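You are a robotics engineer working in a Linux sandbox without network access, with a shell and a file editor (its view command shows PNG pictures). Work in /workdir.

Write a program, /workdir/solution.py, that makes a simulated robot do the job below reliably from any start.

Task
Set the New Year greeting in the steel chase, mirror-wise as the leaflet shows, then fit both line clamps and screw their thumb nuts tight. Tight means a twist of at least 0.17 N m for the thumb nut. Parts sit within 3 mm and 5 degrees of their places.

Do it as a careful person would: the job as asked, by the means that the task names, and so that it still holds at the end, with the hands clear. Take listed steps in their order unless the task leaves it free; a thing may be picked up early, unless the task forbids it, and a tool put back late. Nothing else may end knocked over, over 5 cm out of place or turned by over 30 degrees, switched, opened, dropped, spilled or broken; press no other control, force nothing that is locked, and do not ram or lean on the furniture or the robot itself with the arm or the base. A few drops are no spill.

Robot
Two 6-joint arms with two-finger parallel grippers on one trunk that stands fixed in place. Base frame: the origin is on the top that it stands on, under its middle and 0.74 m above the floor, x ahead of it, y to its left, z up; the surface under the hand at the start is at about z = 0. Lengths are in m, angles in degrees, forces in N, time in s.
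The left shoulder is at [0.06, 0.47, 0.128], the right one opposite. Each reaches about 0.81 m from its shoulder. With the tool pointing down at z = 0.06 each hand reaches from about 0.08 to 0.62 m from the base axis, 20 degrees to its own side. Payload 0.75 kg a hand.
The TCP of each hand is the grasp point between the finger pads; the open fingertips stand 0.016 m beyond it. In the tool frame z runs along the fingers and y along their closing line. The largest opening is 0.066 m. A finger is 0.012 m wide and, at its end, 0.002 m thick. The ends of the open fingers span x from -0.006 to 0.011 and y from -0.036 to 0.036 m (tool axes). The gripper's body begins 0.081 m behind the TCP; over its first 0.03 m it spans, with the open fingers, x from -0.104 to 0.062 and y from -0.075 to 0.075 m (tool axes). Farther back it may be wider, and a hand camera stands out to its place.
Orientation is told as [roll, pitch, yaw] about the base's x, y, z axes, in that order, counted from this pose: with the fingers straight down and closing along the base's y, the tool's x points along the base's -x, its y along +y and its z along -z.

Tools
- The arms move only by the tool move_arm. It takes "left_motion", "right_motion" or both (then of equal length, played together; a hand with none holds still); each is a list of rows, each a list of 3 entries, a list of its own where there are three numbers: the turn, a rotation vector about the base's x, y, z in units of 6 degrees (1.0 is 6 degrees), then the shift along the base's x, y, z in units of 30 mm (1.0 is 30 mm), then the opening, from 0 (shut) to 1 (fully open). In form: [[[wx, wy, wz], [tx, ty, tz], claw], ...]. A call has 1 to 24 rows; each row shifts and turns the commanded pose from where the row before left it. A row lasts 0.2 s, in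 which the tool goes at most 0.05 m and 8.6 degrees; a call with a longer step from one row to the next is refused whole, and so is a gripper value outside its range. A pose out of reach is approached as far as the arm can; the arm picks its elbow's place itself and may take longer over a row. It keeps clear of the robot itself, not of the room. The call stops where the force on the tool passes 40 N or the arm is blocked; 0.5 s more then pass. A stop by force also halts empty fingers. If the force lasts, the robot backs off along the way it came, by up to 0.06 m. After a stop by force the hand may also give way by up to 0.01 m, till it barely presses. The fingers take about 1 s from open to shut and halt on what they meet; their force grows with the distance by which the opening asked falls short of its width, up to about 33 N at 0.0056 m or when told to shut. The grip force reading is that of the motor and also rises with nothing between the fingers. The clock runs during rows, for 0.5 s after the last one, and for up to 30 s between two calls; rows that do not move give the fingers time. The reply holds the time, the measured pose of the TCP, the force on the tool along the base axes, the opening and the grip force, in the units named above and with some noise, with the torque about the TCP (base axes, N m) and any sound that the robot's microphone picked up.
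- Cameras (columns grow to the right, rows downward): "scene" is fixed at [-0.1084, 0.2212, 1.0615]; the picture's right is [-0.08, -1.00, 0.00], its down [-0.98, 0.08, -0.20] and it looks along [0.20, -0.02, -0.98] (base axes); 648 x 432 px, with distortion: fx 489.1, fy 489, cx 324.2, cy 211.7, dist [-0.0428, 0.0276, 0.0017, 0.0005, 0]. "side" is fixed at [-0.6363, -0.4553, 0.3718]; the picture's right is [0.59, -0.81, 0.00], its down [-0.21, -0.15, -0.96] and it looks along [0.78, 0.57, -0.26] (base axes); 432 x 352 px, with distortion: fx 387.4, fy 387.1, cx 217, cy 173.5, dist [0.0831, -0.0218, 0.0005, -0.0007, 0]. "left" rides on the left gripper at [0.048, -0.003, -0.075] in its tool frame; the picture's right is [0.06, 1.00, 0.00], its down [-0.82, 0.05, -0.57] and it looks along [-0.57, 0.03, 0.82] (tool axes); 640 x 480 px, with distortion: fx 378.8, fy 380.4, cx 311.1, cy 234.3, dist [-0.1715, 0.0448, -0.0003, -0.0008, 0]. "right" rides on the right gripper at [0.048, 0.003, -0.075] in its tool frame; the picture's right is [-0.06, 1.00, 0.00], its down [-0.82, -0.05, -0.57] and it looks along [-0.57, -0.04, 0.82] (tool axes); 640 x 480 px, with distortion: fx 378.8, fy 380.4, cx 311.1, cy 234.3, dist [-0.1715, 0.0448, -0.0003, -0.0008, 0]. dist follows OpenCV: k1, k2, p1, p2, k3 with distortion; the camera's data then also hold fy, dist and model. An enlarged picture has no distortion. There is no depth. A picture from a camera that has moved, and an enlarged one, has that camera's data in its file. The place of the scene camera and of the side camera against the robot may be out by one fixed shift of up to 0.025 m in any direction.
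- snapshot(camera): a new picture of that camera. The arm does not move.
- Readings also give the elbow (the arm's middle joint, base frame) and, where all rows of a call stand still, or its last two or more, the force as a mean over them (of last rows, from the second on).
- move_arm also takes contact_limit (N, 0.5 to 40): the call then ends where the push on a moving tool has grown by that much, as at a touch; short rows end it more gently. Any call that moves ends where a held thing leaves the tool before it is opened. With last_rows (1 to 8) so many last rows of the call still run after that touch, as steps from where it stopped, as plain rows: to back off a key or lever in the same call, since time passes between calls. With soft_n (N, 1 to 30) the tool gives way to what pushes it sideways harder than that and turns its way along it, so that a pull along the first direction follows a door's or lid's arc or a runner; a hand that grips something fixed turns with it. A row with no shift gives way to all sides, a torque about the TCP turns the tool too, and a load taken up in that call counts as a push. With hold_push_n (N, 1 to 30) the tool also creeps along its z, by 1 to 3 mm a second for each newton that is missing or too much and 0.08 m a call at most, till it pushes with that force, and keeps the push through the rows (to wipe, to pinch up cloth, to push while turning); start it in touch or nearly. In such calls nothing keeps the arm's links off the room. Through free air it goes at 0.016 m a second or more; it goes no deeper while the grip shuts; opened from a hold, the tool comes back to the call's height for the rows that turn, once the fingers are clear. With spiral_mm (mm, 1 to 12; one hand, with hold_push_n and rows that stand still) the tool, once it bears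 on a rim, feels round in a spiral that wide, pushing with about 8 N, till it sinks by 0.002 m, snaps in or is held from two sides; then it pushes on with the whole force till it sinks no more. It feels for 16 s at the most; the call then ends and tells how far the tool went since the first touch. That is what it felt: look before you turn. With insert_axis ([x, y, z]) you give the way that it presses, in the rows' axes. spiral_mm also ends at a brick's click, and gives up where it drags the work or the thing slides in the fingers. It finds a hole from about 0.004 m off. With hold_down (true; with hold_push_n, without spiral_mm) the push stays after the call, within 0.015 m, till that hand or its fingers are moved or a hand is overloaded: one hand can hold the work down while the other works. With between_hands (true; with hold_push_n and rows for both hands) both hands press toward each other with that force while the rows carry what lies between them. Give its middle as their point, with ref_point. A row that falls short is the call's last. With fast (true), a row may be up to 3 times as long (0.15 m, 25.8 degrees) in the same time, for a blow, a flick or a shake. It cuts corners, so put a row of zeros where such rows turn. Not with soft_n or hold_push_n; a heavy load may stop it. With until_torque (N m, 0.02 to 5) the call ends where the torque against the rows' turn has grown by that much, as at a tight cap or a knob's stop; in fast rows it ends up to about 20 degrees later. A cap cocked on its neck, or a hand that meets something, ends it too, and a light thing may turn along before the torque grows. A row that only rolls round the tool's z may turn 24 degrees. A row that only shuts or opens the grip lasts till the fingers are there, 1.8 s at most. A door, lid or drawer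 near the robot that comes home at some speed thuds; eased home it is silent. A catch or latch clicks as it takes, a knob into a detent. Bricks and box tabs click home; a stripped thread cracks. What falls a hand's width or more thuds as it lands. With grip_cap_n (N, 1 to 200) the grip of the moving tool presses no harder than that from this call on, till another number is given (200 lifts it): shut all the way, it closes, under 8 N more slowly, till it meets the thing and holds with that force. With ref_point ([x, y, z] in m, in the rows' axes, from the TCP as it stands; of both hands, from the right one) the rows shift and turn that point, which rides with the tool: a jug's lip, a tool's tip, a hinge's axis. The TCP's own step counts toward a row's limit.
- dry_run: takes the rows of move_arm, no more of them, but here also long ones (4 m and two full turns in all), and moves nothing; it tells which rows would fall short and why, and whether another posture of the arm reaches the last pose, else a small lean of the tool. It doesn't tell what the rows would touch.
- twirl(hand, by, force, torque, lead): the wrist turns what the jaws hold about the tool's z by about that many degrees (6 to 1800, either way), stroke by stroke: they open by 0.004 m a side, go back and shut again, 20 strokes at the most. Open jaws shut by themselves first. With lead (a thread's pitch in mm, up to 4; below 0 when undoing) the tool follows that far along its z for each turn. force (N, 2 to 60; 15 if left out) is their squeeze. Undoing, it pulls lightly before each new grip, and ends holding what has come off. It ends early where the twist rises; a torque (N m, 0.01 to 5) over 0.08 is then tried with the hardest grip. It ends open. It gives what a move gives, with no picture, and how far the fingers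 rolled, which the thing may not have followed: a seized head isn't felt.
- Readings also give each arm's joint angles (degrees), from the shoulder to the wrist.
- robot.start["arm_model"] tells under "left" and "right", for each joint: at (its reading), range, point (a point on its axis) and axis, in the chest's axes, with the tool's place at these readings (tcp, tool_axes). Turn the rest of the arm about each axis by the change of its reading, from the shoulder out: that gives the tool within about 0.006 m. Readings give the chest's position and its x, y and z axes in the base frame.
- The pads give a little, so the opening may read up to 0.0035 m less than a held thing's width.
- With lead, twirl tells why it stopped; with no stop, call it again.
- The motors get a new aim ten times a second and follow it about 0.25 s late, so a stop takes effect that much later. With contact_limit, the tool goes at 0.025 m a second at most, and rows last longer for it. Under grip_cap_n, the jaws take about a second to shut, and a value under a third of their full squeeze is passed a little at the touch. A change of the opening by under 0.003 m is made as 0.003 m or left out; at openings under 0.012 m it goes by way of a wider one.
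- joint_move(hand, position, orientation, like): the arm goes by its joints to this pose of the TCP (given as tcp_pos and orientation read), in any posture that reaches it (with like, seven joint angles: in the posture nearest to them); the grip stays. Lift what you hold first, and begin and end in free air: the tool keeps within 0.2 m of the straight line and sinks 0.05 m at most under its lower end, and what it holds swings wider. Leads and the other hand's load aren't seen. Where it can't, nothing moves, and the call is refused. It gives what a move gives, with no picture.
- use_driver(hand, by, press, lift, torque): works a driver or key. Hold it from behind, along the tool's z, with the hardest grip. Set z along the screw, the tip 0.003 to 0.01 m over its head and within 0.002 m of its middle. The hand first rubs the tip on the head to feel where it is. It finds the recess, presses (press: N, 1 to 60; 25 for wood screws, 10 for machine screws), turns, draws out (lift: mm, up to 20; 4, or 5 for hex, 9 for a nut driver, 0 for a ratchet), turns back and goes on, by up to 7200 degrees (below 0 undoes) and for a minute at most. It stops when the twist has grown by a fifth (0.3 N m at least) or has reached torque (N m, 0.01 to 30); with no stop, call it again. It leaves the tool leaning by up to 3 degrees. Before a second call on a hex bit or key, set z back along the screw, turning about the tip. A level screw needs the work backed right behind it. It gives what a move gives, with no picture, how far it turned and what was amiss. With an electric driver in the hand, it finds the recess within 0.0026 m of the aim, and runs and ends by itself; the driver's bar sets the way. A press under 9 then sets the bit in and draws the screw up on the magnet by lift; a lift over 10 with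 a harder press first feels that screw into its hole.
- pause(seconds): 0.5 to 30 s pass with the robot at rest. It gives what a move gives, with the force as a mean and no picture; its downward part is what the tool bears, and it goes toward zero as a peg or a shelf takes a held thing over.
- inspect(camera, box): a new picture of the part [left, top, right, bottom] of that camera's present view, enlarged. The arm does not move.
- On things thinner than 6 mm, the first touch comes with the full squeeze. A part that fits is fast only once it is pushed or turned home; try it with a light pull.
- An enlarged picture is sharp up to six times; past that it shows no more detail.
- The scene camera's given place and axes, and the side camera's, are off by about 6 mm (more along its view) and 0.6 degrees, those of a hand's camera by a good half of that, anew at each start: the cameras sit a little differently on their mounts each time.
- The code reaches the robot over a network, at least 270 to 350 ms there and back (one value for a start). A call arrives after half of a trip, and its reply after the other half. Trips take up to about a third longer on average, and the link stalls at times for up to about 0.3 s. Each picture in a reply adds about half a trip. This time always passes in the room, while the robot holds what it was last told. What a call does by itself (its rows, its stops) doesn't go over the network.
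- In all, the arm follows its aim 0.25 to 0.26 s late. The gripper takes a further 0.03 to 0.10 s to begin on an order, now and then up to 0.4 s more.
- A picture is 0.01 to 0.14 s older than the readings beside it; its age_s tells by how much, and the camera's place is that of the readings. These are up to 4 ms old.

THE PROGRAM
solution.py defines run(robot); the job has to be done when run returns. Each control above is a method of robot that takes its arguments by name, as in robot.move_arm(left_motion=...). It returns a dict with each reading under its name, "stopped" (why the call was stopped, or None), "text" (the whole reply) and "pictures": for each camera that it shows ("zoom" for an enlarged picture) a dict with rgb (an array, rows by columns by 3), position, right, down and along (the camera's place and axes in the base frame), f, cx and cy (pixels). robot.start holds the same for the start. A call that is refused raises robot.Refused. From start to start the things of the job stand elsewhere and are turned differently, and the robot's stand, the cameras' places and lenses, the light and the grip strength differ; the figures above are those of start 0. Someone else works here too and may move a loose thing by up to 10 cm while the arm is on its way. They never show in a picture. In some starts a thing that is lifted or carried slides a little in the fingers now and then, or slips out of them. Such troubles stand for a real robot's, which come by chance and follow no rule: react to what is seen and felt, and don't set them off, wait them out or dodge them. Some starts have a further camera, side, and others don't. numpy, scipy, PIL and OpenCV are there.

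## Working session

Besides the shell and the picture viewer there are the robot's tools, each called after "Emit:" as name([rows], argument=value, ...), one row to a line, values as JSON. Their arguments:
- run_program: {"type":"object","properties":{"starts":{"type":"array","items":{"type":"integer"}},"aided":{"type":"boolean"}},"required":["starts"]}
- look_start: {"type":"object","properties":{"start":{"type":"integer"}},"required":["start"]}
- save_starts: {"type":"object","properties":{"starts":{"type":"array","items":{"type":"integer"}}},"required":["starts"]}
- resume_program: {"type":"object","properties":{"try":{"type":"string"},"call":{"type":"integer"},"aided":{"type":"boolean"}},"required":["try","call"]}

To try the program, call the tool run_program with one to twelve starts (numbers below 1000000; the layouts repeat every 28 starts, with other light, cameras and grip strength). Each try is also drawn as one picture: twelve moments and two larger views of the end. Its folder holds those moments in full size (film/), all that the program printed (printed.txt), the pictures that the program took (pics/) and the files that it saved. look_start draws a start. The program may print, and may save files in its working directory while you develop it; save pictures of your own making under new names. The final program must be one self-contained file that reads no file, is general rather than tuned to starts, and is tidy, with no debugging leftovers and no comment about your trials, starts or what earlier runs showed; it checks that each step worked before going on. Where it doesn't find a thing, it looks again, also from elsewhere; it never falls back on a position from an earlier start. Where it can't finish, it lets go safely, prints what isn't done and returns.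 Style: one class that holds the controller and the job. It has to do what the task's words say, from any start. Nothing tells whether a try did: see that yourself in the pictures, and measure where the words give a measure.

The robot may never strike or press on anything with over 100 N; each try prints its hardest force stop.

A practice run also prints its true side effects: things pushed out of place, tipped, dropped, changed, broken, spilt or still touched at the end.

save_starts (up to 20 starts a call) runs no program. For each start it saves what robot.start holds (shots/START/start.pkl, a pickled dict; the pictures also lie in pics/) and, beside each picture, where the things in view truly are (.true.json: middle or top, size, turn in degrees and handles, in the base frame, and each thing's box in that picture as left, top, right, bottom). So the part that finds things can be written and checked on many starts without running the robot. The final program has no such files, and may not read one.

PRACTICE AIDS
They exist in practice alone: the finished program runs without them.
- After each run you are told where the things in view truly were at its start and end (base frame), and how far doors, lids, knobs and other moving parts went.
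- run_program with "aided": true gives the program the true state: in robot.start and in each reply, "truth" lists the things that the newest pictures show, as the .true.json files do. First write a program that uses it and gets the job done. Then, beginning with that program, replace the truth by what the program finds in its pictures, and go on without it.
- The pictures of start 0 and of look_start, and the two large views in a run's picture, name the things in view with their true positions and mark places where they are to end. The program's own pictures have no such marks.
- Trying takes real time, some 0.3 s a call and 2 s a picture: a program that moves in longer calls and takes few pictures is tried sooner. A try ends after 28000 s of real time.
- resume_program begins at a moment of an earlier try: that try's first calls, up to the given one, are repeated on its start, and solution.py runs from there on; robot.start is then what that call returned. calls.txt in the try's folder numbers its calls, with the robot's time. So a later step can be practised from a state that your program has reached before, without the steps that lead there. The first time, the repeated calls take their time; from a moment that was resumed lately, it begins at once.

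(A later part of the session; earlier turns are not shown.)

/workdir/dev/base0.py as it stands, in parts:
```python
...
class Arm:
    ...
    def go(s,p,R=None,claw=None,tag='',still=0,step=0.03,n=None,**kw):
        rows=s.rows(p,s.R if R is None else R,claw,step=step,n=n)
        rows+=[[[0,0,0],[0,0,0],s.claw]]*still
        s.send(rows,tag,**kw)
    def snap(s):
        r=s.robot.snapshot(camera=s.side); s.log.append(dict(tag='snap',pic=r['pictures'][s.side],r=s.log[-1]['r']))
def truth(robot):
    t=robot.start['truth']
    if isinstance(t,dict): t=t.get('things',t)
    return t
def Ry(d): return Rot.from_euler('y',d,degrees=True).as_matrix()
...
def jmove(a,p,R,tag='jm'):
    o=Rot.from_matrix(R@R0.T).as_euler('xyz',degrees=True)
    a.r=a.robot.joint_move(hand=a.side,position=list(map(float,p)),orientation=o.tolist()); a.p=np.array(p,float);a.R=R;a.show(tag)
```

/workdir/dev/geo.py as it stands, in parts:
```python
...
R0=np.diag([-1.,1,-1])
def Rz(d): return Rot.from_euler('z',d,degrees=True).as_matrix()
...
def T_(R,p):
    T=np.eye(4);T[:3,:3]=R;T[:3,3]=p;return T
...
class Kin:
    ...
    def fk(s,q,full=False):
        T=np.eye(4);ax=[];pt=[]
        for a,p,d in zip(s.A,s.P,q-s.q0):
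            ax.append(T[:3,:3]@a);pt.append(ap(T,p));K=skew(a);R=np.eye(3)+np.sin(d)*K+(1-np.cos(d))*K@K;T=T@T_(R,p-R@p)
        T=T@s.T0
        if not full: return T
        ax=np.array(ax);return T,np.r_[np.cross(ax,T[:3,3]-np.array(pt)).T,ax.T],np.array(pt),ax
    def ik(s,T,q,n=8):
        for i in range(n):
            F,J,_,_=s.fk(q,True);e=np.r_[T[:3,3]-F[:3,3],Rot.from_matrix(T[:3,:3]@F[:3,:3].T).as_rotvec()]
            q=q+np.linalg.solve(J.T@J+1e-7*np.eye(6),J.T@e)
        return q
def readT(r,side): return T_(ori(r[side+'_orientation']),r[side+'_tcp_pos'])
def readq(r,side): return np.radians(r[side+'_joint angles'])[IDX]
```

```bash
cd /workdir; cat >> dev/geo.py <<'E'
def fineq(K,r,side):
    q=readq(r,side);T=readT(r,side);F,J,_,_=K.fk(q,True)
    e=np.r_[T[:3,3]-F[:3,3],Rot.from_matrix(T[:3,:3]@F[:3,:3].T).as_rotvec()];w=1/np.repeat([6e-5,5e-4],3)**2
    return q+np.linalg.solve(J.T@(J*w[:,None])+np.eye(6)/5e-4**2,J.T@(w*e))
E
cat > dev/k2.py <<'E'
from ba import *
run=sys.argv[1];side=sys.argv[2]
st=pickle.load(open('shots/%s/start.pkl'%run.split('start')[1],'rb'));L=pickle.load(open(f'runs/{run}/log.pkl','rb'))
K=Kin(st,side);qp=qcp=K.q0
for e in L[side][int(sys.argv[3]):int(sys.argv[4])]:
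    if 'pic' in e: continue
    r=e['r'];q=fineq(K,r,side);qc=K.ik(T_(e['cR'],e['cp']),q);J=K.fk(q,True)[1]
    tau=J.T@np.r_[r[side+'_ft_force'],r[side+'_ft_torque']]
    f=lambda v,n=2:' '.join(f'{x:{4+n}.{n}f}' for x in v)
    print(e['tag'][:3].ljust(3),'dq',f(np.degrees(q-qp)),'| e',f(np.degrees(qc-q)),'| t',f(tau,1));qp=q
E
python3 dev/k2.py 004_start20 left 0 58; python3 dev/k2.py 005_start0 left 0 75
```

```text
hi  dq  65.68  38.19 -31.49   0.48  -6.88 -21.68 | e   0.30   0.63  -1.57  -0.32   0.72  -0.33 | t  -0.3   1.4   3.9  -0.2   2.4   0.0
mid dq   1.56   6.25   0.63  -0.04  -7.45   0.91 | e   0.20   0.88  -1.15  -0.28   0.62   0.22 | t  -0.0  -1.7  -1.3   0.0  -0.0  -0.0
lo  dq  -2.84  -6.24  22.97   0.05 -14.51  -2.81 | e  -0.06  -1.57  -0.40  -0.34   0.10  -0.06 | t   0.0   0.1  -3.4   0.0  -2.3  -0.0
lo  dq  -0.57   5.99  -6.42  -0.04  -1.08  -0.59 | e  -0.04   0.96  -1.72  -0.30   0.39  -0.03 | t   0.5   0.5   3.2   0.2   2.4   0.0
cla dq  -0.01   0.12  -0.16   0.02  -0.07  -0.01 | e  -0.03   0.84  -1.56  -0.32   0.46  -0.02 | t   0.0   0.7   3.0   0.0   2.1   0.0
cla dq  -0.00   0.01  -0.02  -0.00  -0.01  -0.00 | e  -0.03   0.83  -1.54  -0.32   0.46  -0.02 | t   0.3   0.5   3.0   0.1   2.2  -0.0
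s0  dq  -0.08   0.06  -0.08   0.01   0.03  -0.09 | e  -0.06   0.86  -1.61  -0.33   0.50  -0.03 | t  -0.2   0.4   3.3  -0.0   2.4   0.0
s0  dq  -0.05   0.08  -0.10   0.02  -0.03  -0.08 | e  -0.11   0.86  -1.67  -0.34   0.59  -0.06 | t   0.2   1.1   3.4   0.1   2.2  -0.0
s0  dq  -0.10   0.27  -0.42   0.00  -0.03  -0.10 | e  -0.12   0.68  -1.40  -0.35   0.69  -0.06 | t   0.7   0.9   3.1   0.3   1.9   0.0
s0  dq  -0.06   0.21  -0.23  -0.02   0.04  -0.02 | e  -0.16   0.56  -1.32  -0.32   0.72  -0.14 | t   0.5   0.9   3.5   0.2   2.1   0.0
s0  dq   0.00   0.00   0.00   0.00   0.00   0.00 | e  -0.27   0.65  -1.48  -0.32   0.78  -0.25 | t  -0.0   0.6   3.2  -0.0   2.1  -0.0
s0  dq  -0.17   0.05  -0.01  -0.01  -0.03  -0.23 | e  -0.20   0.70  -1.63  -0.32   0.88  -0.12 | t   0.4   0.2   1.8   0.2   1.3   0.0
s0  dq   0.00   0.00   0.00   0.00   0.00   0.00 | e  -0.10   0.61  -1.47  -0.32   0.81  -0.02 | t   0.3   0.1   1.5   0.1   1.2   0.0
s0  dq   0.00   0.00   0.00   0.00   0.00   0.00 | e   0.01   0.52  -1.32  -0.32   0.75   0.09 | t   0.4   0.3   1.8   0.1   1.3   0.0
s0  dq   0.00   0.00   0.00   0.00   0.00   0.00 | e   0.11   0.42  -1.16  -0.32   0.69   0.19 | t   0.1  -0.1   1.0   0.0   0.9  -0.0
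s0  dq   0.03  -0.00   0.01   0.01   0.00   0.01 | e   0.19   0.34  -1.02  -0.33   0.62   0.29 | t  -0.5  -0.7  -0.0  -0.2   0.5   0.0
s0  dq   0.17  -0.02   0.00  -0.01  -0.04   0.19 | e   0.12   0.27  -0.87  -0.32   0.60   0.20 | t  -0.1  -0.9  -0.8  -0.0  -0.1  -0.0
s0  dq  -0.01  -0.00  -0.00   0.02  -0.04  -0.01 | e   0.24   0.18  -0.71  -0.33   0.58   0.32 | t  -0.2  -1.6  -1.6  -0.1  -0.3  -0.0
s0  dq   0.14   0.04   0.41   0.01  -0.12   0.17 | e   0.20   0.05  -0.97  -0.35   0.64   0.26 | t   0.3  -1.3  -2.0   0.1  -0.8  -0.0
s0  dq   0.12  -0.01   0.06  -0.03  -0.10   0.17 | e   0.18  -0.04  -0.88  -0.32   0.67   0.19 | t  -0.2  -1.3  -1.9  -0.0  -0.6   0.0
s0  dq   0.12  -0.01   0.10  -0.01   0.00   0.11 | e   0.17  -0.12  -0.83  -0.30   0.61   0.19 | t   0.1  -0.9  -1.9   0.0  -0.9  -0.0
s0  dq   0.06   0.01   0.23   0.02  -0.09   0.08 | e   0.22  -0.21  -0.91  -0.33   0.64   0.22 | t  -0.5  -1.0  -2.3  -0.1  -1.2  -0.0
s0  dq   0.00   0.00   0.00   0.00   0.00   0.00 | e   0.11  -0.12  -1.06  -0.33   0.70   0.11 | t  -0.1  -0.2  -0.5  -0.1  -0.3  -0.0
s0  dq  -0.00  -0.01   0.01  -0.00   0.00  -0.00 | e   0.01  -0.03  -1.22  -0.33   0.76   0.01 | t  -0.0   0.2   0.9   0.0   0.5  -0.0
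s0  dq   0.00   0.00   0.00   0.00   0.00   0.00 | e  -0.10   0.06  -1.37  -0.33   0.82  -0.10 | t   0.1   0.6   1.0   0.0   0.5   0.0
s0  dq  -0.02   0.01  -0.01  -0.01  -0.01  -0.01 | e  -0.19   0.14  -1.51  -0.32   0.89  -0.19 | t   0.5   1.1   1.7   0.3   0.7   0.0
s1  dq  -0.12   0.03   0.01   0.01  -0.02  -0.16 | e  -0.12  -0.04  -1.25  -0.33   0.79  -0.09 | t   0.5  -1.1  -2.0   0.3  -0.8   0.0
s1  dq   0.00  -0.01   0.19  -0.02  -0.10   0.01 | e  -0.19  -0.19  -1.17  -0.31   0.78  -0.16 | t   0.2  -1.2  -2.6   0.1  -1.2   0.0
s1  dq  -0.00  -0.01   0.26   0.02  -0.12  -0.00 | e  -0.24  -0.35  -1.16  -0.33   0.79  -0.21 | t  -0.1  -1.0  -2.5   0.0  -1.2   0.0
s1  dq  -0.16  -0.01   0.12  -0.03   0.00  -0.13 | e  -0.14  -0.50  -1.01  -0.31   0.68  -0.14 | t   0.1  -0.3  -2.3   0.0  -1.4   0.0
s1  dq  -0.02   0.00  -0.01   0.01  -0.00  -0.06 | e  -0.18  -0.66  -0.73  -0.32   0.57  -0.14 | t   0.2  -0.9  -2.7   0.1  -1.5   0.0
s1  dq  -0.09  -0.02   0.31   0.00  -0.08  -0.09 | e  -0.15  -0.80  -0.78  -0.32   0.54  -0.11 | t   0.1  -0.7  -2.7   0.0  -1.6   0.0
s1  dq   0.00   0.00   0.00   0.00   0.00   0.00 | e  -0.10  -0.64  -1.05  -0.32   0.64  -0.05 | t  -0.0  -0.7  -2.8   0.0  -1.6   0.0
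s1  dq   0.00   0.00   0.00   0.00   0.00   0.00 | e  -0.04  -0.48  -1.32  -0.32   0.75   0.01 | t  -0.2   0.3  -0.2  -0.1  -0.3  -0.0
s1  dq   0.00   0.00   0.00   0.00   0.00   0.00 | e   0.02  -0.32  -1.59  -0.32   0.86   0.07 | t   0.1   1.2   1.7   0.0   0.7  -0.1
s1  dq  -0.02   0.04  -0.19   0.03  -0.02  -0.02 | e   0.10  -0.19  -1.66  -0.35   0.99   0.15 | t  -0.4   1.6   2.6  -0.2   1.1  -0.0
s1  dq  -0.01  -0.02  -0.33  -0.00   0.10  -0.00 | e   0.17  -0.01  -1.60  -0.35   1.00   0.21 | t   0.0   1.3   2.7  -0.0   1.2  -0.0
s1  dq   0.06   0.02  -0.07  -0.06   0.01   0.09 | e   0.17   0.14  -1.81  -0.30   1.10   0.18 | t  -0.2   0.9   2.5  -0.1   1.3  -0.0
s1  dq   0.11  -0.01  -0.42   0.00   0.19   0.10 | e   0.12   0.30  -1.66  -0.30   1.01   0.13 | t  -0.4   1.0   3.0  -0.2   1.6  -0.0
s1  dq   0.02  -0.02  -0.18   0.03   0.06   0.01 | e   0.15   0.49  -1.76  -0.33   1.06   0.18 | t  -0.3   1.0   3.3  -0.2   1.8  -0.0
s1  dq   0.02   0.02  -0.24   0.01   0.08   0.01 | e   0.19   0.64  -1.79  -0.34   1.10   0.23 | t  -0.0   0.6   3.4  -0.0   2.1   0.0
s1  dq   0.01   0.06  -0.36  -0.04   0.17   0.06 | e   0.24   0.74  -1.71  -0.30   1.04   0.23 | t   0.0   0.7   3.4  -0.0   2.1  -0.0
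s1  dq   0.07   0.00  -0.00   0.01  -0.00   0.03 | e   0.12   0.58  -1.43  -0.31   0.93   0.14 | t   0.0   0.2   2.4   0.0   1.5  -0.0
s1  dq   0.00   0.00   0.00   0.00   0.00   0.00 | e   0.06   0.42  -1.15  -0.31   0.81   0.08 | t   0.2  -0.4   0.7   0.1   0.6  -0.0
s1  dq   0.00   0.00   0.00   0.00   0.00   0.00 | e   0.00   0.25  -0.88  -0.31   0.70   0.03 | t   0.2  -0.6  -0.8   0.1  -0.3   0.0
s1  dq   0.01  -0.02   0.39   0.02  -0.07  -0.00 | e  -0.06   0.11  -0.99  -0.33   0.65  -0.03 | t  -0.2  -0.9  -1.5  -0.0  -0.6   0.0
s2  dq   0.00  -0.01   0.09   0.00  -0.04   0.00 | e  -0.07   0.04  -1.16  -0.33   0.85  -0.03 | t   0.3  -0.3  -0.1   0.1   0.0   0.0
s2  dq   0.00   0.00   0.00   0.00   0.00   0.00 | e  -0.07  -0.02  -1.25  -0.33   1.00  -0.03 | t   0.3   0.3   0.6   0.2   0.1   0.0
s2  dq  -0.00   0.01   0.01  -0.02   0.09   0.00 | e  -0.06  -0.10  -1.35  -0.31   1.07  -0.04 | t   0.1   0.5   1.1   0.0   0.4  -0.0
s2  dq  -0.01  -0.00   0.01   0.04   0.02  -0.01 | e  -0.05  -0.16  -1.45  -0.35   1.20  -0.03 | t   0.4   0.3   0.3   0.2  -0.1   0.0
s2  dq   0.01  -0.00   0.00  -0.02   0.10   0.01 | e  -0.06  -0.22  -1.54  -0.33   1.26  -0.03 | t   0.3   0.4   0.4   0.1  -0.1   0.0
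s2  dq   0.02  -0.00  -0.01  -0.01   0.31   0.01 | e  -0.08  -0.29  -1.62  -0.32   1.11  -0.05 | t  -0.1   1.3   1.8  -0.1   0.6  -0.0
hi  dq  65.30  17.08   0.01   0.69 -17.20 -36.30 | e   0.64   0.70  -0.92  -0.61  -0.22   0.18 | t   0.2   0.9   3.3   0.1   2.0   0.0
m   dq   7.60  16.72 -14.94  -4.95   6.31   7.67 | e   0.37   0.53  -0.78  -0.64   0.44   0.69 | t  -0.3   1.2   3.6   0.1   1.9  -0.0
m   dq  -7.39  -2.71  18.90  21.41 -37.67 -18.49 | e   0.03  -1.43  -0.42  -0.33  -0.04   0.62 | t  -0.2   0.2  -3.2   0.2  -2.0  -0.0
m   dq   3.82   6.68  -8.07  -0.98  -1.03   4.72 | e   0.19   0.39  -1.53  -0.85   0.68   0.81 | t   0.2   0.2   3.0  -0.2   1.8  -0.0
m   dq   6.66  -2.66   6.60  -7.94  -6.61  11.70 | e   0.22  -1.58  -0.41  -1.12   0.11   1.07 | t  -0.1   0.5  -2.7   0.1  -1.6   0.0
m   dq  -2.10   1.87 -10.39  -2.89  27.63  15.19 | e  -0.21   0.81  -1.65   0.00   1.12   0.08 | t  -0.1   0.9   3.4  -0.1   1.8   0.0
m   dq  -6.11  -2.80   6.44  -4.80  -2.83 -18.47 | e  -0.28  -1.60   0.06  -0.45  -0.34  -0.57 | t   0.0  -0.2  -3.5   0.1  -2.2   0.0
m   dq  -0.07  -0.95   0.06  -0.93   1.19  89.56 | e  -0.23  -1.46  -0.88   0.55   0.13  -0.17 | t  -0.3   1.9   0.8  -0.1  -0.4  -0.0
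m   dq  -0.20  -0.18  -0.29   0.62   0.09 -90.12 | e  -0.02  -1.28  -0.57  -0.14   0.05  -0.01 | t   0.7   1.0  -1.3   0.3  -1.2   0.0
m   dq   1.89  -7.17  -5.46   0.01  12.62   1.76 | e   0.38  -0.94  -1.31  -0.14   0.45   0.52 | t  -0.1   2.1   1.4  -0.1  -0.3  -0.0
tra dq   8.83 -33.47  26.81  -2.68  24.51  26.76 | e  -0.26  -0.10   0.30   0.03  -0.00  -0.15 | t   0.1   0.1  -2.6  -0.1  -1.8   0.0
tra dq  -0.03   1.25  11.72   1.17 -23.41   0.33 | e  -0.34   1.74   0.09   0.08  -1.12  -0.10 | t   0.3  -0.6  -0.8   0.2   0.4  -0.0
tra dq  -5.79 -18.02  20.67   6.98 -30.83  -9.14 | e  -0.17   0.43   0.45   0.45  -1.27  -0.38 | t   0.3  -0.5  -2.9   0.2  -1.3  -0.0
cla dq -12.43  27.96 -14.01  -4.89   4.49  -9.56 | e   0.10   1.60  -0.95  -0.73  -0.11   0.45 | t   0.0   0.6   2.8   0.1   1.2   0.1
nut dq   4.19 -17.87  14.33  -0.11   3.86   4.30 | e   0.75   0.93   0.30  -0.61  -1.01   1.00 | t  -0.1  -0.5  -2.5  -0.0  -1.7   0.0
A   dq  19.06   7.41  -6.00  -0.37  -1.29  19.28 | e   0.49   1.86  -0.97  -0.23  -0.78   0.50 | t  -0.2   0.6   2.9  -0.1   1.8   0.0
up  dq   0.41  -8.63 -18.17  -0.06  27.62   0.31 | e   0.07  -0.05  -0.91  -0.17   0.26   0.19 | t  -0.1   0.8   1.0  -0.1  -0.5  -0.0
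hom dq -83.45  15.29 -27.18  -0.18  12.10   0.49 | e  -0.13   0.22  -1.05  -0.10   0.41   0.04 | t   0.3   0.5   2.6   0.2   1.0  -0.0
```

```bash
cd /workdir; (cat dev/geo.py; cat dev/base0.py) > solution.py; cat >> solution.py <<'E'
def run(robot):
    T=truth(robot)
    ch=[t for t in T if 'chase' in t['name']][0]
    c=np.array(ch['centre']);Rc=Rz(ch['yaw'])
    side='left';a=Arm(robot,side);K=Kin(robot.start,side)
    jmove(a,c*[1,1,0]+Rc@[-0.02,0,0.07],Rz(ch['yaw'])@Ry(-15)@R0)
    qc=K.ik(T_(a.R,a.p),readq(a.r,side))
    def step(j,d,tag):
        qc[j]+=np.radians(d);Tn=K.fk(qc);a.go(Tn[:3,3],Tn[:3,:3],tag=tag)
    for j,s in((5,.15),(4,.15),(3,.15),(0,.1),(2,.25),(1,.35)):
        for d in [s]*6+[-s]*12+[s]*6: step(j,d,f'j{j}')
    a.snap()
    pickle.dump({side:a.log},open('log.pkl','wb'))
E
```

```text
(no output)
```

Emit:
run_program(starts=[20,4], aided=true)

```text
start 20: the program ran to its end; ended at 150 s after 146 calls; force stops 0; side effects: none; picture: runs/006_start20/film.png
truly, at the start (base frame, m): steel type chase middle [0.27, 0.054, 0.015], turned -88.0 degrees; blank spacer middle [0.172, -0.105, 0.017], turned -91.0 degrees; letter h type middle [0.324, 0.351, 0.019], turned -94.0 degrees; letter a type middle [0.22, 0.306, 0.019], turned -94.0 degrees; letter p type middle [0.122, -0.104, 0.019], turned -91.0 degrees; letter p type middle [0.174, 0.361, 0.019], turned -94.0 degrees; letter y type middle [0.267, 0.251, 0.019], turned -94.0 degrees; blank spacer middle [0.167, 0.258, 0.017], turned -94.0 degrees; line clamp middle [0.318, 0.276, 0.013], turned -94.0 degrees; star type middle [0.121, -0.156, 0.019], turned -91.0 degrees; figure two type middle [0.171, -0.157, 0.019], turned -91.0 degrees; figure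 nought type middle [0.07, -0.206, 0.019], turned -91.0 degrees; figure two type middle [0.17, 0.309, 0.019], turned -94.0 degrees; figure seven type middle [0.073, -0.103, 0.019], turned -91.0 degrees; star type middle [0.224, 0.358, 0.019], turned -94.0 degrees; line clamp middle [0.222, -0.134, 0.013], turned -91.0 degrees
truly, at the end (base frame, m): steel type chase middle [0.27, 0.054, 0.015], turned -88.0 degrees; blank spacer middle [0.172, -0.105, 0.017], turned -91.0 degrees; letter h type middle [0.324, 0.351, 0.019], turned -94.0 degrees; letter a type middle [0.22, 0.306, 0.019], turned -94.0 degrees; letter p type middle [0.122, -0.104, 0.019], turned -91.0 degrees; letter p type middle [0.174, 0.361, 0.019], turned -94.0 degrees; letter y type middle [0.267, 0.251, 0.019], turned -94.0 degrees; blank spacer middle [0.167, 0.258, 0.017], turned -94.0 degrees; line clamp middle [0.318, 0.276, 0.013], turned -94.0 degrees; star type middle [0.121, -0.156, 0.019], turned -91.0 degrees; figure two type middle [0.171, -0.157, 0.019], turned -91.0 degrees; figure nought type middle [0.07, -0.206, 0.019], turned -91.0 degrees; figure two type middle [0.17, 0.309, 0.019], turned -94.0 degrees; figure seven type middle [0.073, -0.103, 0.019], turned -91.0 degrees; star type middle [0.224, 0.358, 0.019], turned -94.0 degrees; line clamp middle [0.222, -0.134, 0.013], turned -91.0 degrees
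8.7  75.   61.8] err [ -1.5   2.8 -10.5] [1.3 0.7 0. ] q [58.9, 17.4, 0.0, 102.7, 9.4, 49.6, -34.4] F [1.1, -2.7, 1.5] op 0.0659 0.1 None
j1 t 134.9 cmd [268.9  74.6  64.5] err [ -1.9   3.4 -13.1] [1.6 0.8 0.1] q [59.0, 17.4, 0.0, 102.7, 9.3, 49.6, -34.2] F [-0.5, 0.6, -2.3] op 0.0659 0.0 None
j1 t 135.9 cmd [269.1  74.3  67.3] err [ -2.2   3.8 -15.9] [2.  1.  0.1] q [59.0, 17.4, 0.0, 102.7, 9.3, 49.6, -34.2] F [3.6, -6.5, -0.8] op 0.0659 0.1 None
j1 t 137.0 cmd [269.3  74.   70. ] err [ -2.4   4.1 -18.6] [2.3 1.2 0.1] q [59.0, 17.4, 0.0, 102.7, 9.3, 49.6, -34.2] F [0.5, -1.4, -4.0] op 0.0659 0.1 None
j1 t 138.0 cmd [269.5  73.7  72.7] err [ -2.9   3.9 -20.6] [2.4 1.4 0.1] q [59.0, 17.3, 0.0, 102.7, 9.5, 49.6, -34.2] F [1.7, -3.9, -4.2] op 0.0659 0.1 None
j1 t 139.1 cmd [269.7  73.4  75.5] err [ -2.2   4.  -20.8] [2.5 1.3 0.1] q [59.0, 17.0, 0.0, 102.7, 9.3, 49.7, -34.2] F [2.1, -3.0, -5.2] op 0.0659 0.0 None
j1 t 140.1 cmd [269.8  73.1  78.2] err [ -1.7   3.5 -18.1] [2.2 1.2 0.2] q [59.0, 16.3, 0.0, 102.7, 9.2, 49.6, -34.1] F [5.0, -9.1, -1.5] op 0.0659 0.1 None
j1 t 141.1 cmd [270.   72.9  80.9] err [ -2.    3.6 -19.7] [2.3 1.2 0.2] q [59.0, 16.1, 0.0, 102.7, 9.2, 49.6, -34.1] F [2.9, -5.6, -4.3] op 0.0659 0.1 None
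j1 t 142.2 cmd [270.1  72.6  83.7] err [ -1.9   4.2 -21. ] [2.5 1.4 0.1] q [58.9, 15.9, 0.0, 102.7, 9.4, 49.7, -34.3] F [4.0, -5.6, -3.5] op 0.0659 0.0 None
j1 t 143.4 cmd [270.2  72.4  86.4] err [ -1.9   4.3 -21. ] [2.6 1.4 0. ] q [58.9, 15.6, 0.0, 102.7, 9.3, 49.8, -34.3] F [1.9, -3.5, -5.6] op 0.0659 0.1 None
j1 t 144.4 cmd [270.1  72.6  83.7] err [ -2.2   3.7 -17.7] [ 2.1  1.3 -0.1] q [58.9, 15.5, 0.0, 102.7, 9.5, 49.8, -34.6] F [2.3, -6.3, -1.6] op 0.0659 0.2 None
j1 t 145.4 cmd [270.   72.9  80.9] err [ -1.9   3.1 -14.8] [ 1.7  1.  -0.1] q [58.9, 15.5, 0.0, 102.7, 9.5, 49.7, -34.6] F [3.0, -4.1, -1.4] op 0.0659 0.0 None
j1 t 146.5 cmd [269.8  73.1  78.2] err [ -0.9   2.7 -12. ] [ 1.4  0.7 -0.1] q [58.9, 15.5, 0.0, 102.7, 9.4, 49.6, -34.7] F [1.6, -3.9, -0.5] op 0.0659 0.1 None
j1 t 147.4 cmd [269.7  73.4  75.5] err [-1.1  2.8 -9.4] [ 1.2  0.6 -0.1] q [58.9, 15.5, 0.0, 102.7, 9.4, 49.7, -34.7] F [-3.2, 2.3, -1.3] op 0.0659 0.0 None
j1 t 148.5 cmd [269.5  73.7  72.7] err [-0.7  2.3 -6.5] [ 0.8  0.4 -0.3] q [58.9, 15.5, 0.0, 102.7, 9.4, 49.6, -34.7] F [0.6, -0.7, 1.0] op 0.0659 0.0 None
j1 t 149.5 cmd [269.3  74.   70. ] err [-0.7  1.8 -3.8] [ 0.5  0.3 -0.2] q [58.9, 15.5, 0.0, 102.7, 9.5, 49.6, -34.7] F [-2.2, 4.6, 1.5] op 0.0659 0.0 None

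start 4: the program ran to its end; ended at 151 s after 146 calls; force stops 0; side effects: none; picture: runs/006_start4/film.png
truly, at the start (base frame, m): steel type chase middle [0.237, 0.043, 0.015], turned -56.0 degrees; blank spacer middle [0.253, -0.158, 0.017], turned -65.0 degrees; letter h type middle [0.297, 0.351, 0.019], turned -78.0 degrees; letter a type middle [0.21, 0.279, 0.019], turned -78.0 degrees; letter p type middle [0.208, -0.179, 0.019], turned -65.0 degrees; letter p type middle [0.151, 0.319, 0.019], turned -78.0 degrees; letter y type middle [0.27, 0.239, 0.019], turned -78.0 degrees; blank spacer middle [0.173, 0.217, 0.017], turned -78.0 degrees; line clamp middle [0.313, 0.278, 0.013], turned -78.0 degrees; star type middle [0.23, -0.226, 0.019], turned -65.0 degrees; figure two type middle [0.275, -0.205, 0.019], turned -65.0 degrees; figure nought type middle [0.207, -0.294, 0.019], turned -65.0 degrees; figure two type middle [0.162, 0.268, 0.019], turned -78.0 degrees; figure seven type middle [0.163, -0.2, 0.019], turned -65.0 degrees; star type middle [0.199, 0.33, 0.019], turned -78.0 degrees; line clamp middle [0.31, -0.161, 0.013], turned -65.0 degrees
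truly, at the end (base frame, m): steel type chase middle [0.237, 0.043, 0.015], turned -56.0 degrees; blank spacer middle [0.253, -0.158, 0.017], turned -65.0 degrees; letter h type middle [0.297, 0.351, 0.019], turned -78.0 degrees; letter a type middle [0.21, 0.279, 0.019], turned -78.0 degrees; letter p type middle [0.208, -0.179, 0.019], turned -65.0 degrees; letter p type middle [0.151, 0.319, 0.019], turned -78.0 degrees; letter y type middle [0.27, 0.239, 0.019], turned -78.0 degrees; blank spacer middle [0.173, 0.217, 0.017], turned -78.0 degrees; line clamp middle [0.313, 0.278, 0.013], turned -78.0 degrees; star type middle [0.23, -0.226, 0.019], turned -65.0 degrees; figure two type middle [0.275, -0.205, 0.019], turned -65.0 degrees; figure nought type middle [0.207, -0.294, 0.019], turned -65.0 degrees; figure two type middle [0.162, 0.268, 0.019], turned -78.0 degrees; figure seven type middle [0.163, -0.2, 0.019], turned -65.0 degrees; star type middle [0.199, 0.33, 0.019], turned -78.0 degrees; line clamp middle [0.31, -0.161, 0.013], turned -65.0 degrees
2.   3.9 -9.6] [1.6 0.5 0.1] q [69.7, 15.6, 0.0, 105.2, -4.8, 47.5, 16.5] F [-1.1, 4.3, -1.1] op 0.0659 0.0 None
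j1 t 135.8 cmd [225.6  60.3  64.6] err [ -1.9   3.6 -12.5] [1.7 0.5 0.1] q [69.7, 15.6, 0.0, 105.2, -4.9, 47.2, 16.5] F [0.6, -3.4, -0.5] op 0.0659 0.1 None
j1 t 136.8 cmd [225.7  59.9  67.3] err [ -1.9   4.1 -15.2] [ 2.   0.7 -0. ] q [69.7, 15.6, 0.0, 105.2, -5.0, 47.2, 16.5] F [2.2, -5.0, -2.0] op 0.0659 0.1 None
j1 t 137.9 cmd [225.8  59.6  70. ] err [ -2.    4.4 -17.9] [ 2.4  0.8 -0. ] q [69.7, 15.6, 0.0, 105.2, -5.0, 47.2, 16.5] F [2.7, -7.5, -2.3] op 0.0659 0.2 None
j1 t 139.0 cmd [225.9  59.3  72.7] err [ -2.2   5.1 -19.5] [ 2.8  0.8 -0. ] q [69.7, 15.5, 0.0, 105.2, -5.0, 47.4, 16.6] F [2.1, -5.4, -3.2] op 0.0659 0.1 None
j1 t 140.0 cmd [226.1  58.9  75.4] err [ -1.9   4.5 -20. ] [2.6 0.8 0. ] q [69.7, 15.2, 0.0, 105.2, -5.0, 47.2, 16.6] F [2.0, -4.8, -5.0] op 0.0659 0.0 None
j1 t 141.1 cmd [226.2  58.7  78.1] err [ -1.9   4.4 -20.1] [ 2.6  0.8 -0.1] q [69.7, 14.9, 0.0, 105.2, -5.0, 47.2, 16.5] F [1.1, -3.3, -4.7] op 0.0659 0.1 None
j1 t 142.1 cmd [226.3  58.4  80.8] err [ -2.    4.1 -18.7] [ 2.5  0.7 -0.1] q [69.7, 14.4, 0.0, 105.2, -5.0, 47.2, 16.5] F [2.7, -6.6, -3.7] op 0.0659 0.1 None
j1 t 143.1 cmd [226.4  58.1  83.5] err [ -1.7   3.6 -19.5] [ 2.4  0.7 -0.1] q [69.7, 14.1, 0.0, 105.2, -5.0, 47.1, 16.4] F [2.1, -8.4, -2.3] op 0.0659 0.1 None
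j1 t 144.1 cmd [226.5  57.9  86.3] err [ -1.9   4.5 -21.5] [ 2.8  0.9 -0.2] q [69.7, 14.0, 0.0, 105.2, -5.0, 47.2, 16.3] F [-0.7, -1.7, -6.9] op 0.0659 0.0 None
j1 t 145.1 cmd [226.4  58.1  83.5] err [ -1.7   4.  -18.6] [ 2.4  0.7 -0.2] q [69.7, 14.0, 0.0, 105.2, -4.9, 47.2, 16.3] F [2.9, -7.8, -2.1] op 0.0659 0.1 None
j1 t 146.2 cmd [226.3  58.4  80.8] err [ -2.    2.8 -15.6] [ 1.8  0.8 -0.3] q [69.6, 14.0, 0.0, 105.2, -4.5, 46.9, 16.0] F [-0.1, -2.9, -2.5] op 0.0659 0.1 None
j1 t 147.2 cmd [226.2  58.7  78.1] err [ -1.7   2.6 -12.9] [ 1.5  0.7 -0.3] q [69.6, 14.0, 0.0, 105.2, -4.5, 47.0, 15.9] F [-0.2, -2.6, -1.4] op 0.0659 0.1 None
j1 t 148.2 cmd [226.1  58.9  75.4] err [ -1.    2.5 -10.3] [ 1.2  0.4 -0.2] q [69.6, 14.0, 0.0, 105.2, -4.7, 46.9, 16.0] F [1.4, -3.9, 0.6] op 0.0659 0.1 None
j1 t 149.2 cmd [225.9  59.3  72.7] err [-1.2  2.2 -7.6] [ 0.9  0.4 -0.4] q [69.6, 14.0, 0.0, 105.2, -4.6, 47.0, 15.9] F [-1.3, 2.4, -2.0] op 0.0659 0.1 None
j1 t 150.2 cmd [225.8  59.6  70. ] err [-1.1  2.5 -5.1] [0.8 0.4 0. ] q [69.6, 14.0, 0.0, 105.2, -4.6, 47.2, 16.2] F [-2.8, 9.0, -1.0] op 0.0659 0.1 None
```

```bash
cd /workdir; ls -la --time-style=full-iso runs/006_start20/film.png runs/006_start4/film.png solution.py; cat > dev/plot.py <<'E'
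import cv2,numpy as np
COL=[(0,0,220),(0,150,0),(220,0,0),(0,160,220),(200,0,200),(120,120,120),(0,0,0),(200,160,0)]
def plot(panels,w=1800,h=220,out='tmp/m.png'):
    ims=[]
    for title,ys in panels:
        im=np.full((h,w,3),255,np.uint8);ys=[np.asarray(y,float) for y in ys];lo=min(y.min() for y in ys);hi=max(y.max() for y in ys);hi+=1e-9
        Y=lambda y:((h-12)-(y-lo)/(hi-lo)*(h-30))
        st=10**np.floor(np.log10((hi-lo)/2));st*=2 if (hi-lo)/st>10 else 1
        for g in np.arange(np.ceil(lo/st)*st,hi,st): cv2.line(im,(40,int(Y(g))),(w,int(Y(g))),(225,225,225));cv2.putText(im,f'{g:.3g}',(0,int(Y(g))+3),0,.35,(0,0,0))
        for k,y in enumerate(ys):
            p=np.c_[45+np.arange(len(y))*(w-55)/max(len(y)-1,1),Y(y)].astype(np.int32);cv2.polylines(im,[p],False,COL[k%8],1,cv2.LINE_AA)
            for u in p: cv2.circle(im,tuple(u),2,COL[k%8],-1)
        cv2.putText(im,title,(50,12),0,.45,(0,0,0));ims.append(im)
    cv2.imwrite(out,np.vstack(ims))
E
cat > dev/k3.py <<'E'
from ba import *
from plot import plot
run=sys.argv[1];side='left'
st=pickle.load(open('shots/%s/start.pkl'%run.split('start')[1],'rb'));L=pickle.load(open(f'runs/{run}/log.pkl','rb'))
K=Kin(st,side);Q=[];C=[]
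for e in L[side]:
    if 'pic' in e: continue
    r=e['r'];q=fineq(K,r,side);Q.append(q);C.append(K.ik(T_(e['cR'],e['cp']),q))
Q=np.degrees(Q);C=np.degrees(C)
plot([(f'joint {j+1} cmd red, meas green',[C[:,j]-C[0,j],Q[:,j]-C[0,j]]) for j in range(6)],h=190)
E
python3 dev/k3.py 006_start20
```

```text
-rw-r--r-- 1 agent agent 1095559 1970-01-01 00:00:00.000000000 +0000 runs/006_start20/film.png
-rw-r--r-- 1 agent agent 1105361 1970-01-01 00:00:00.000000000 +0000 runs/006_start4/film.png
-rw-r--r-- 1 agent agent    7700 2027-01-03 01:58:05.932408803 +0000 solution.py
```

View /workdir/tmp/m.png

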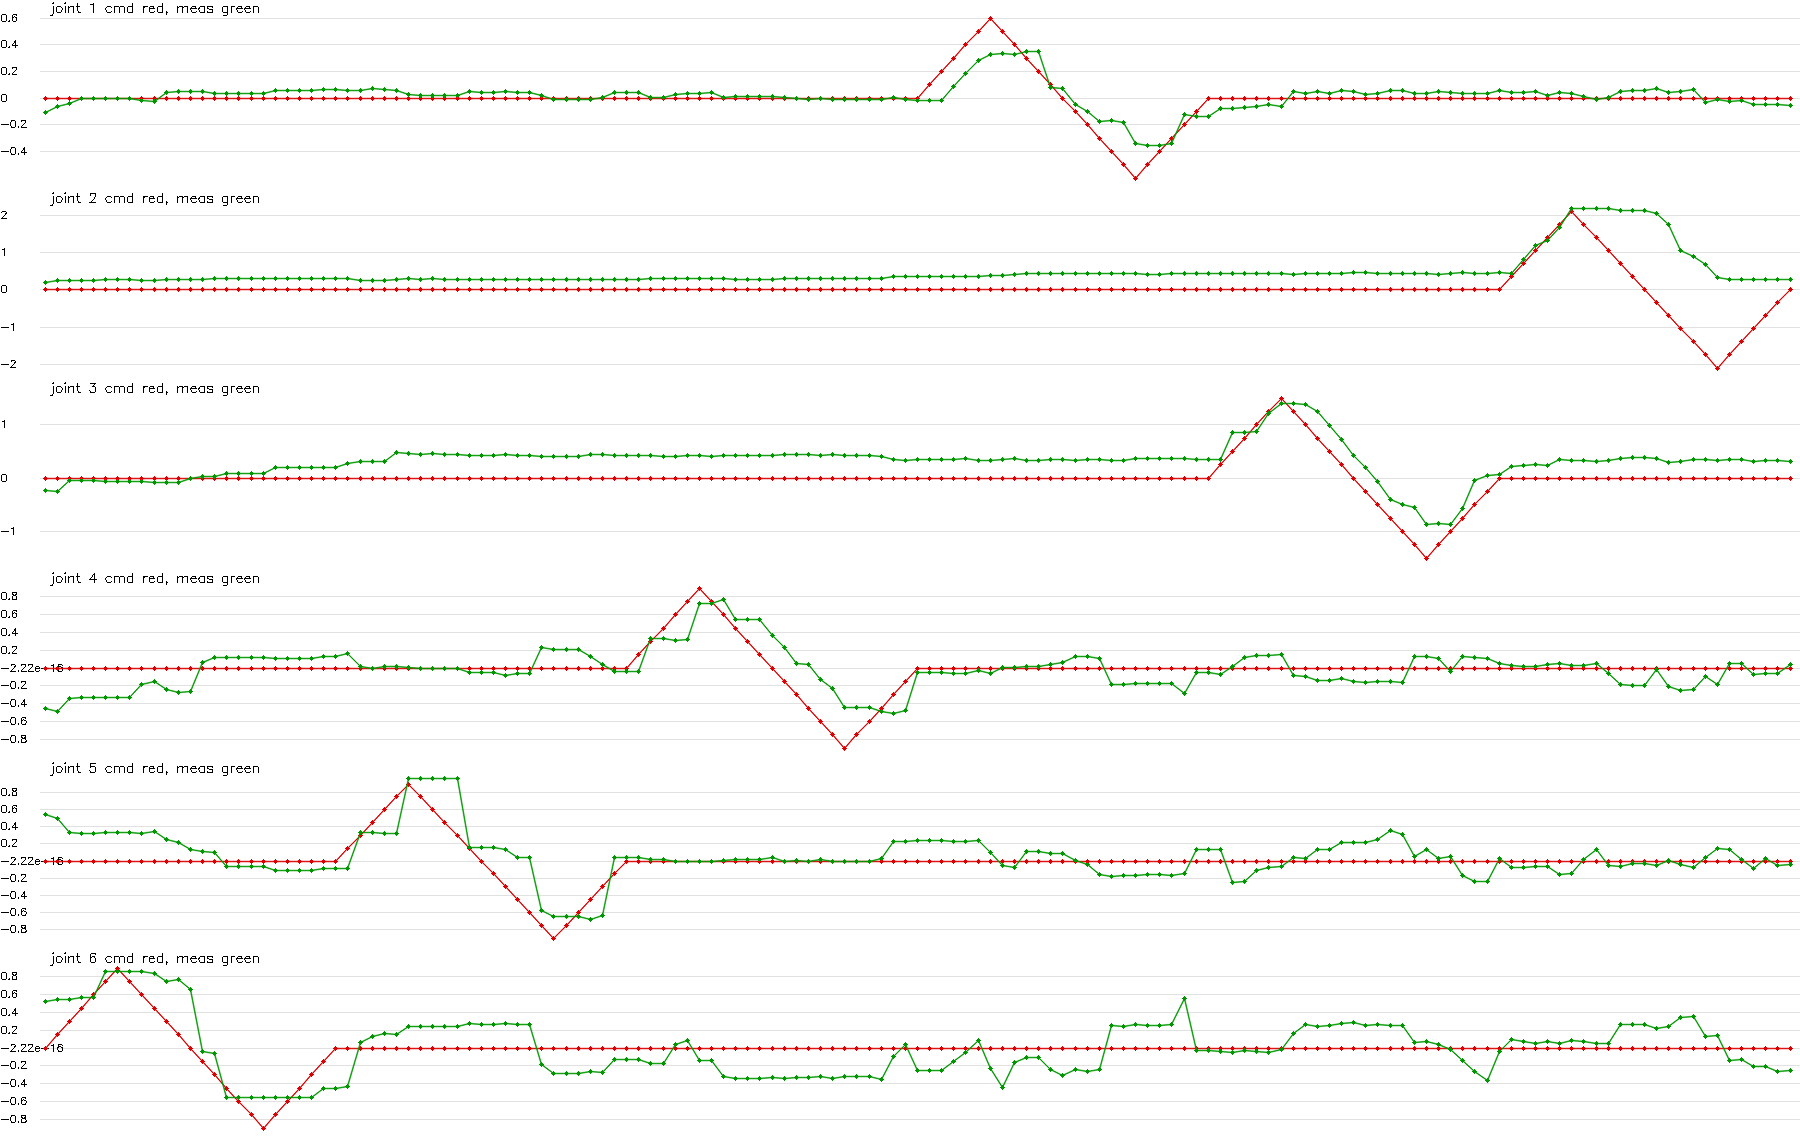

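```bash
cd /workdir; cat > dev/k4.py <<'E'
from ba import *
from plot import plot
run=sys.argv[1];side='left'
L=pickle.load(open(f'runs/{run}/log.pkl','rb'))
Q=[];C=[];T0=None
for e in L[side]:
    if 'pic' in e: continue
    Tc=T_(e['cR'],e['cp']);T0=Tc if T0 is None else T0
    f=lambda T:np.r_[(T[:3,3]-T0[:3,3])*1e3,Rot.from_matrix(T[:3,:3]@T0[:3,:3].T).as_rotvec(degrees=True)]
    Q.append(f(readT(e['r'],side)));C.append(f(Tc))
Q=np.array(Q)[:120];C=np.array(C)[:120]
plot([(f'{n} cmd red, meas green',[C[:,j],Q[:,j]]) for j,n in enumerate('x y z rx ry rz'.split())],h=170)
E
python3 dev/k4.py 006_start4; sed -n 1,30p runs/006_start20/printed.txt | sed 's/  */ /g' | cut -d']' -f2-5
```

```text
 err [ 1.2 1.6 -0.9] [0.6 0.1 0.3] q [58.8, 15.4, 0.0, 102.1, 9.0, 50.2, -33.9] F [0.8, 0.1, 3.6
 err [ 1.1 1.3 -1.2] [ 0.6 -0. 0.2] q [58.9, 15.4, 0.0, 102.1, 9.0, 50.2, -33.9] F [0.6, -0.8, 4.5
 err [ 0.4 1.5 -2.1] [0.6 0.1 0.1] q [58.9, 15.4, 0.0, 102.3, 9.1, 50.0, -33.9] F [1.3, -1.4, 2.8
 err [ 0.1 1.3 -2.1] [ 0.6 0.1 -0.1] q [58.9, 15.4, 0.0, 102.3, 9.1, 50.0, -33.9] F [-0.8, 0.5, 4.3
 err [ 0.1 1.3 -2.1] [ 0.6 0.1 -0.2] q [58.9, 15.4, 0.0, 102.3, 9.1, 50.0, -33.9] F [0.5, 0.7, 3.5
 err [ 0.1 1.3 -2.2] [ 0.6 0.1 -0.1] q [58.9, 15.5, 0.0, 102.3, 9.1, 50.0, -33.6] F [0.4, 1.1, 2.6
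 err [ 0.1 1.3 -2.2] [ 0.6 0.1 -0.2] q [58.9, 15.5, 0.0, 102.3, 9.1, 50.0, -33.6] F [-0.7, 0.9, 2.6
 err [ 0.1 1.3 -2.2] [ 0.6 0.1 -0.1] q [58.9, 15.5, 0.0, 102.3, 9.1, 50.0, -33.6] F [0.0, 1.1, 2.9
 err [-0.1 1.1 -1.8] [0.5 0.2 0.1] q [58.9, 15.5, 0.0, 102.3, 9.3, 50.0, -33.6] F [-1.9, 3.0, 2.0
 err [-0.1 1.1 -1.8] [0.5 0.3 0.3] q [58.9, 15.5, 0.0, 102.3, 9.3, 50.0, -33.6] F [-1.8, 3.1, 2.7
 err [-0.1 0.7 -2. ] [0.5 0.2 0.2] q [59.0, 15.5, 0.0, 102.3, 9.2, 49.9, -33.7] F [1.3, -0.1, 3.0
 err [-0.1 0.6 -2. ] [0.5 0.2 0.4] q [59.0, 15.5, 0.0, 102.3, 9.2, 49.9, -33.7] F [-0.2, -1.7, 3.2
 err [-0.1 0.7 -2.2] [0.5 0.2 0.4] q [59.0, 15.5, 0.0, 102.4, 9.2, 49.8, -33.8] F [0.5, -1.2, 2.5
 err [-0.9 0.4 -2.4] [0.3 0.3 0.1] q [59.0, 15.5, 0.0, 102.4, 9.5, 49.8, -34.5] F [0.6, -0.2, 3.6
 err [-0.9 0.4 -2.6] [0.3 0.4 0.2] q [59.0, 15.5, 0.0, 102.4, 9.6, 49.8, -34.5] F [-1.1, 1.5, 3.2
 err [-0.7 0.2 -2.7] [ 0.2 0.2 -0.1] q [59.0, 15.5, 0.0, 102.4, 9.6, 49.6, -35.0] F [1.2, -1.9, 3.9
 err [-0.7 0.2 -2.7] [0.2 0.3 0.1] q [59.0, 15.5, 0.0, 102.4, 9.6, 49.6, -35.0] F [1.8, -1.2, 3.8
 err [-0.7 0.2 -2.7] [0.2 0.3 0.2] q [59.0, 15.5, 0.0, 102.4, 9.6, 49.6, -35.0] F [0.1, -1.6, 4.2
 err [-0.7 0.2 -2.7] [0.2 0.3 0.3] q [59.0, 15.5, 0.0, 102.4, 9.6, 49.6, -35.0] F [0.6, -2.2, 4.0
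 err [-1.1 0.5 -3.2] [0.3 0.3 0.2] q [59.0, 15.5, 0.0, 102.6, 9.6, 49.6, -35.0] F [1.0, -1.5, 2.4
 err [-1.1 0.5 -3.2] [0.3 0.3 0.1] q [59.0, 15.5, 0.0, 102.6, 9.6, 49.6, -35.0] F [0.9, -1.7, 3.3
 err [-1.1 0.5 -3.2] [ 0.3 0.2 -0.1] q [59.0, 15.5, 0.0, 102.6, 9.6, 49.6, -35.0] F [0.6, -1.5, 3.1
 err [-1.1 0.5 -3.2] [ 0.3 0.2 -0.2] q [59.0, 15.5, 0.0, 102.6, 9.6, 49.6, -35.0] F [0.9, -0.4, 2.7
 err [-1.2 0.5 -3.2] [ 0.3 0.2 -0.3] q [59.0, 15.5, 0.0, 102.6, 9.6, 49.6, -34.9] F [-0.6, 0.1, 2.5
 err [-1.2 0.5 -3.2] [ 0.3 0.2 -0.5] q [59.0, 15.5, 0.0, 102.6, 9.6, 49.6, -34.9] F [-0.4, 1.0, 1.8
 err [-1.2 0.5 -3.6] [ 0.3 0.2 -0.4] q [59.0, 15.5, 0.0, 102.7, 9.6, 49.6, -34.9] F [0.8, -1.5, 3.6
 err [-1.6 1.6 -3.7] [0.5 0.3 0. ] q [59.0, 15.5, 0.0, 102.7, 9.5, 50.0, -34.4] F [-1.8, 3.7, 1.4
 err [-1.3 1.2 -3.6] [0.4 0.3 0. ] q [59.0, 15.5, 0.0, 102.7, 9.5, 50.0, -34.3] F [-1.1, 1.4, 2.7
 err [-1. 0.8 -3.5] [0.3 0.2 0.2] q [59.0, 15.5, 0.0, 102.7, 9.5, 50.0, -34.3] F [1.9, -0.8, 3.4
 err [-1.2 1.3 -4.5] [0.3 0.2 0.2] q [59.0, 15.5, 0.0, 102.8, 9.5, 50.0, -34.3] F [2.0, -2.0, 2.1
```

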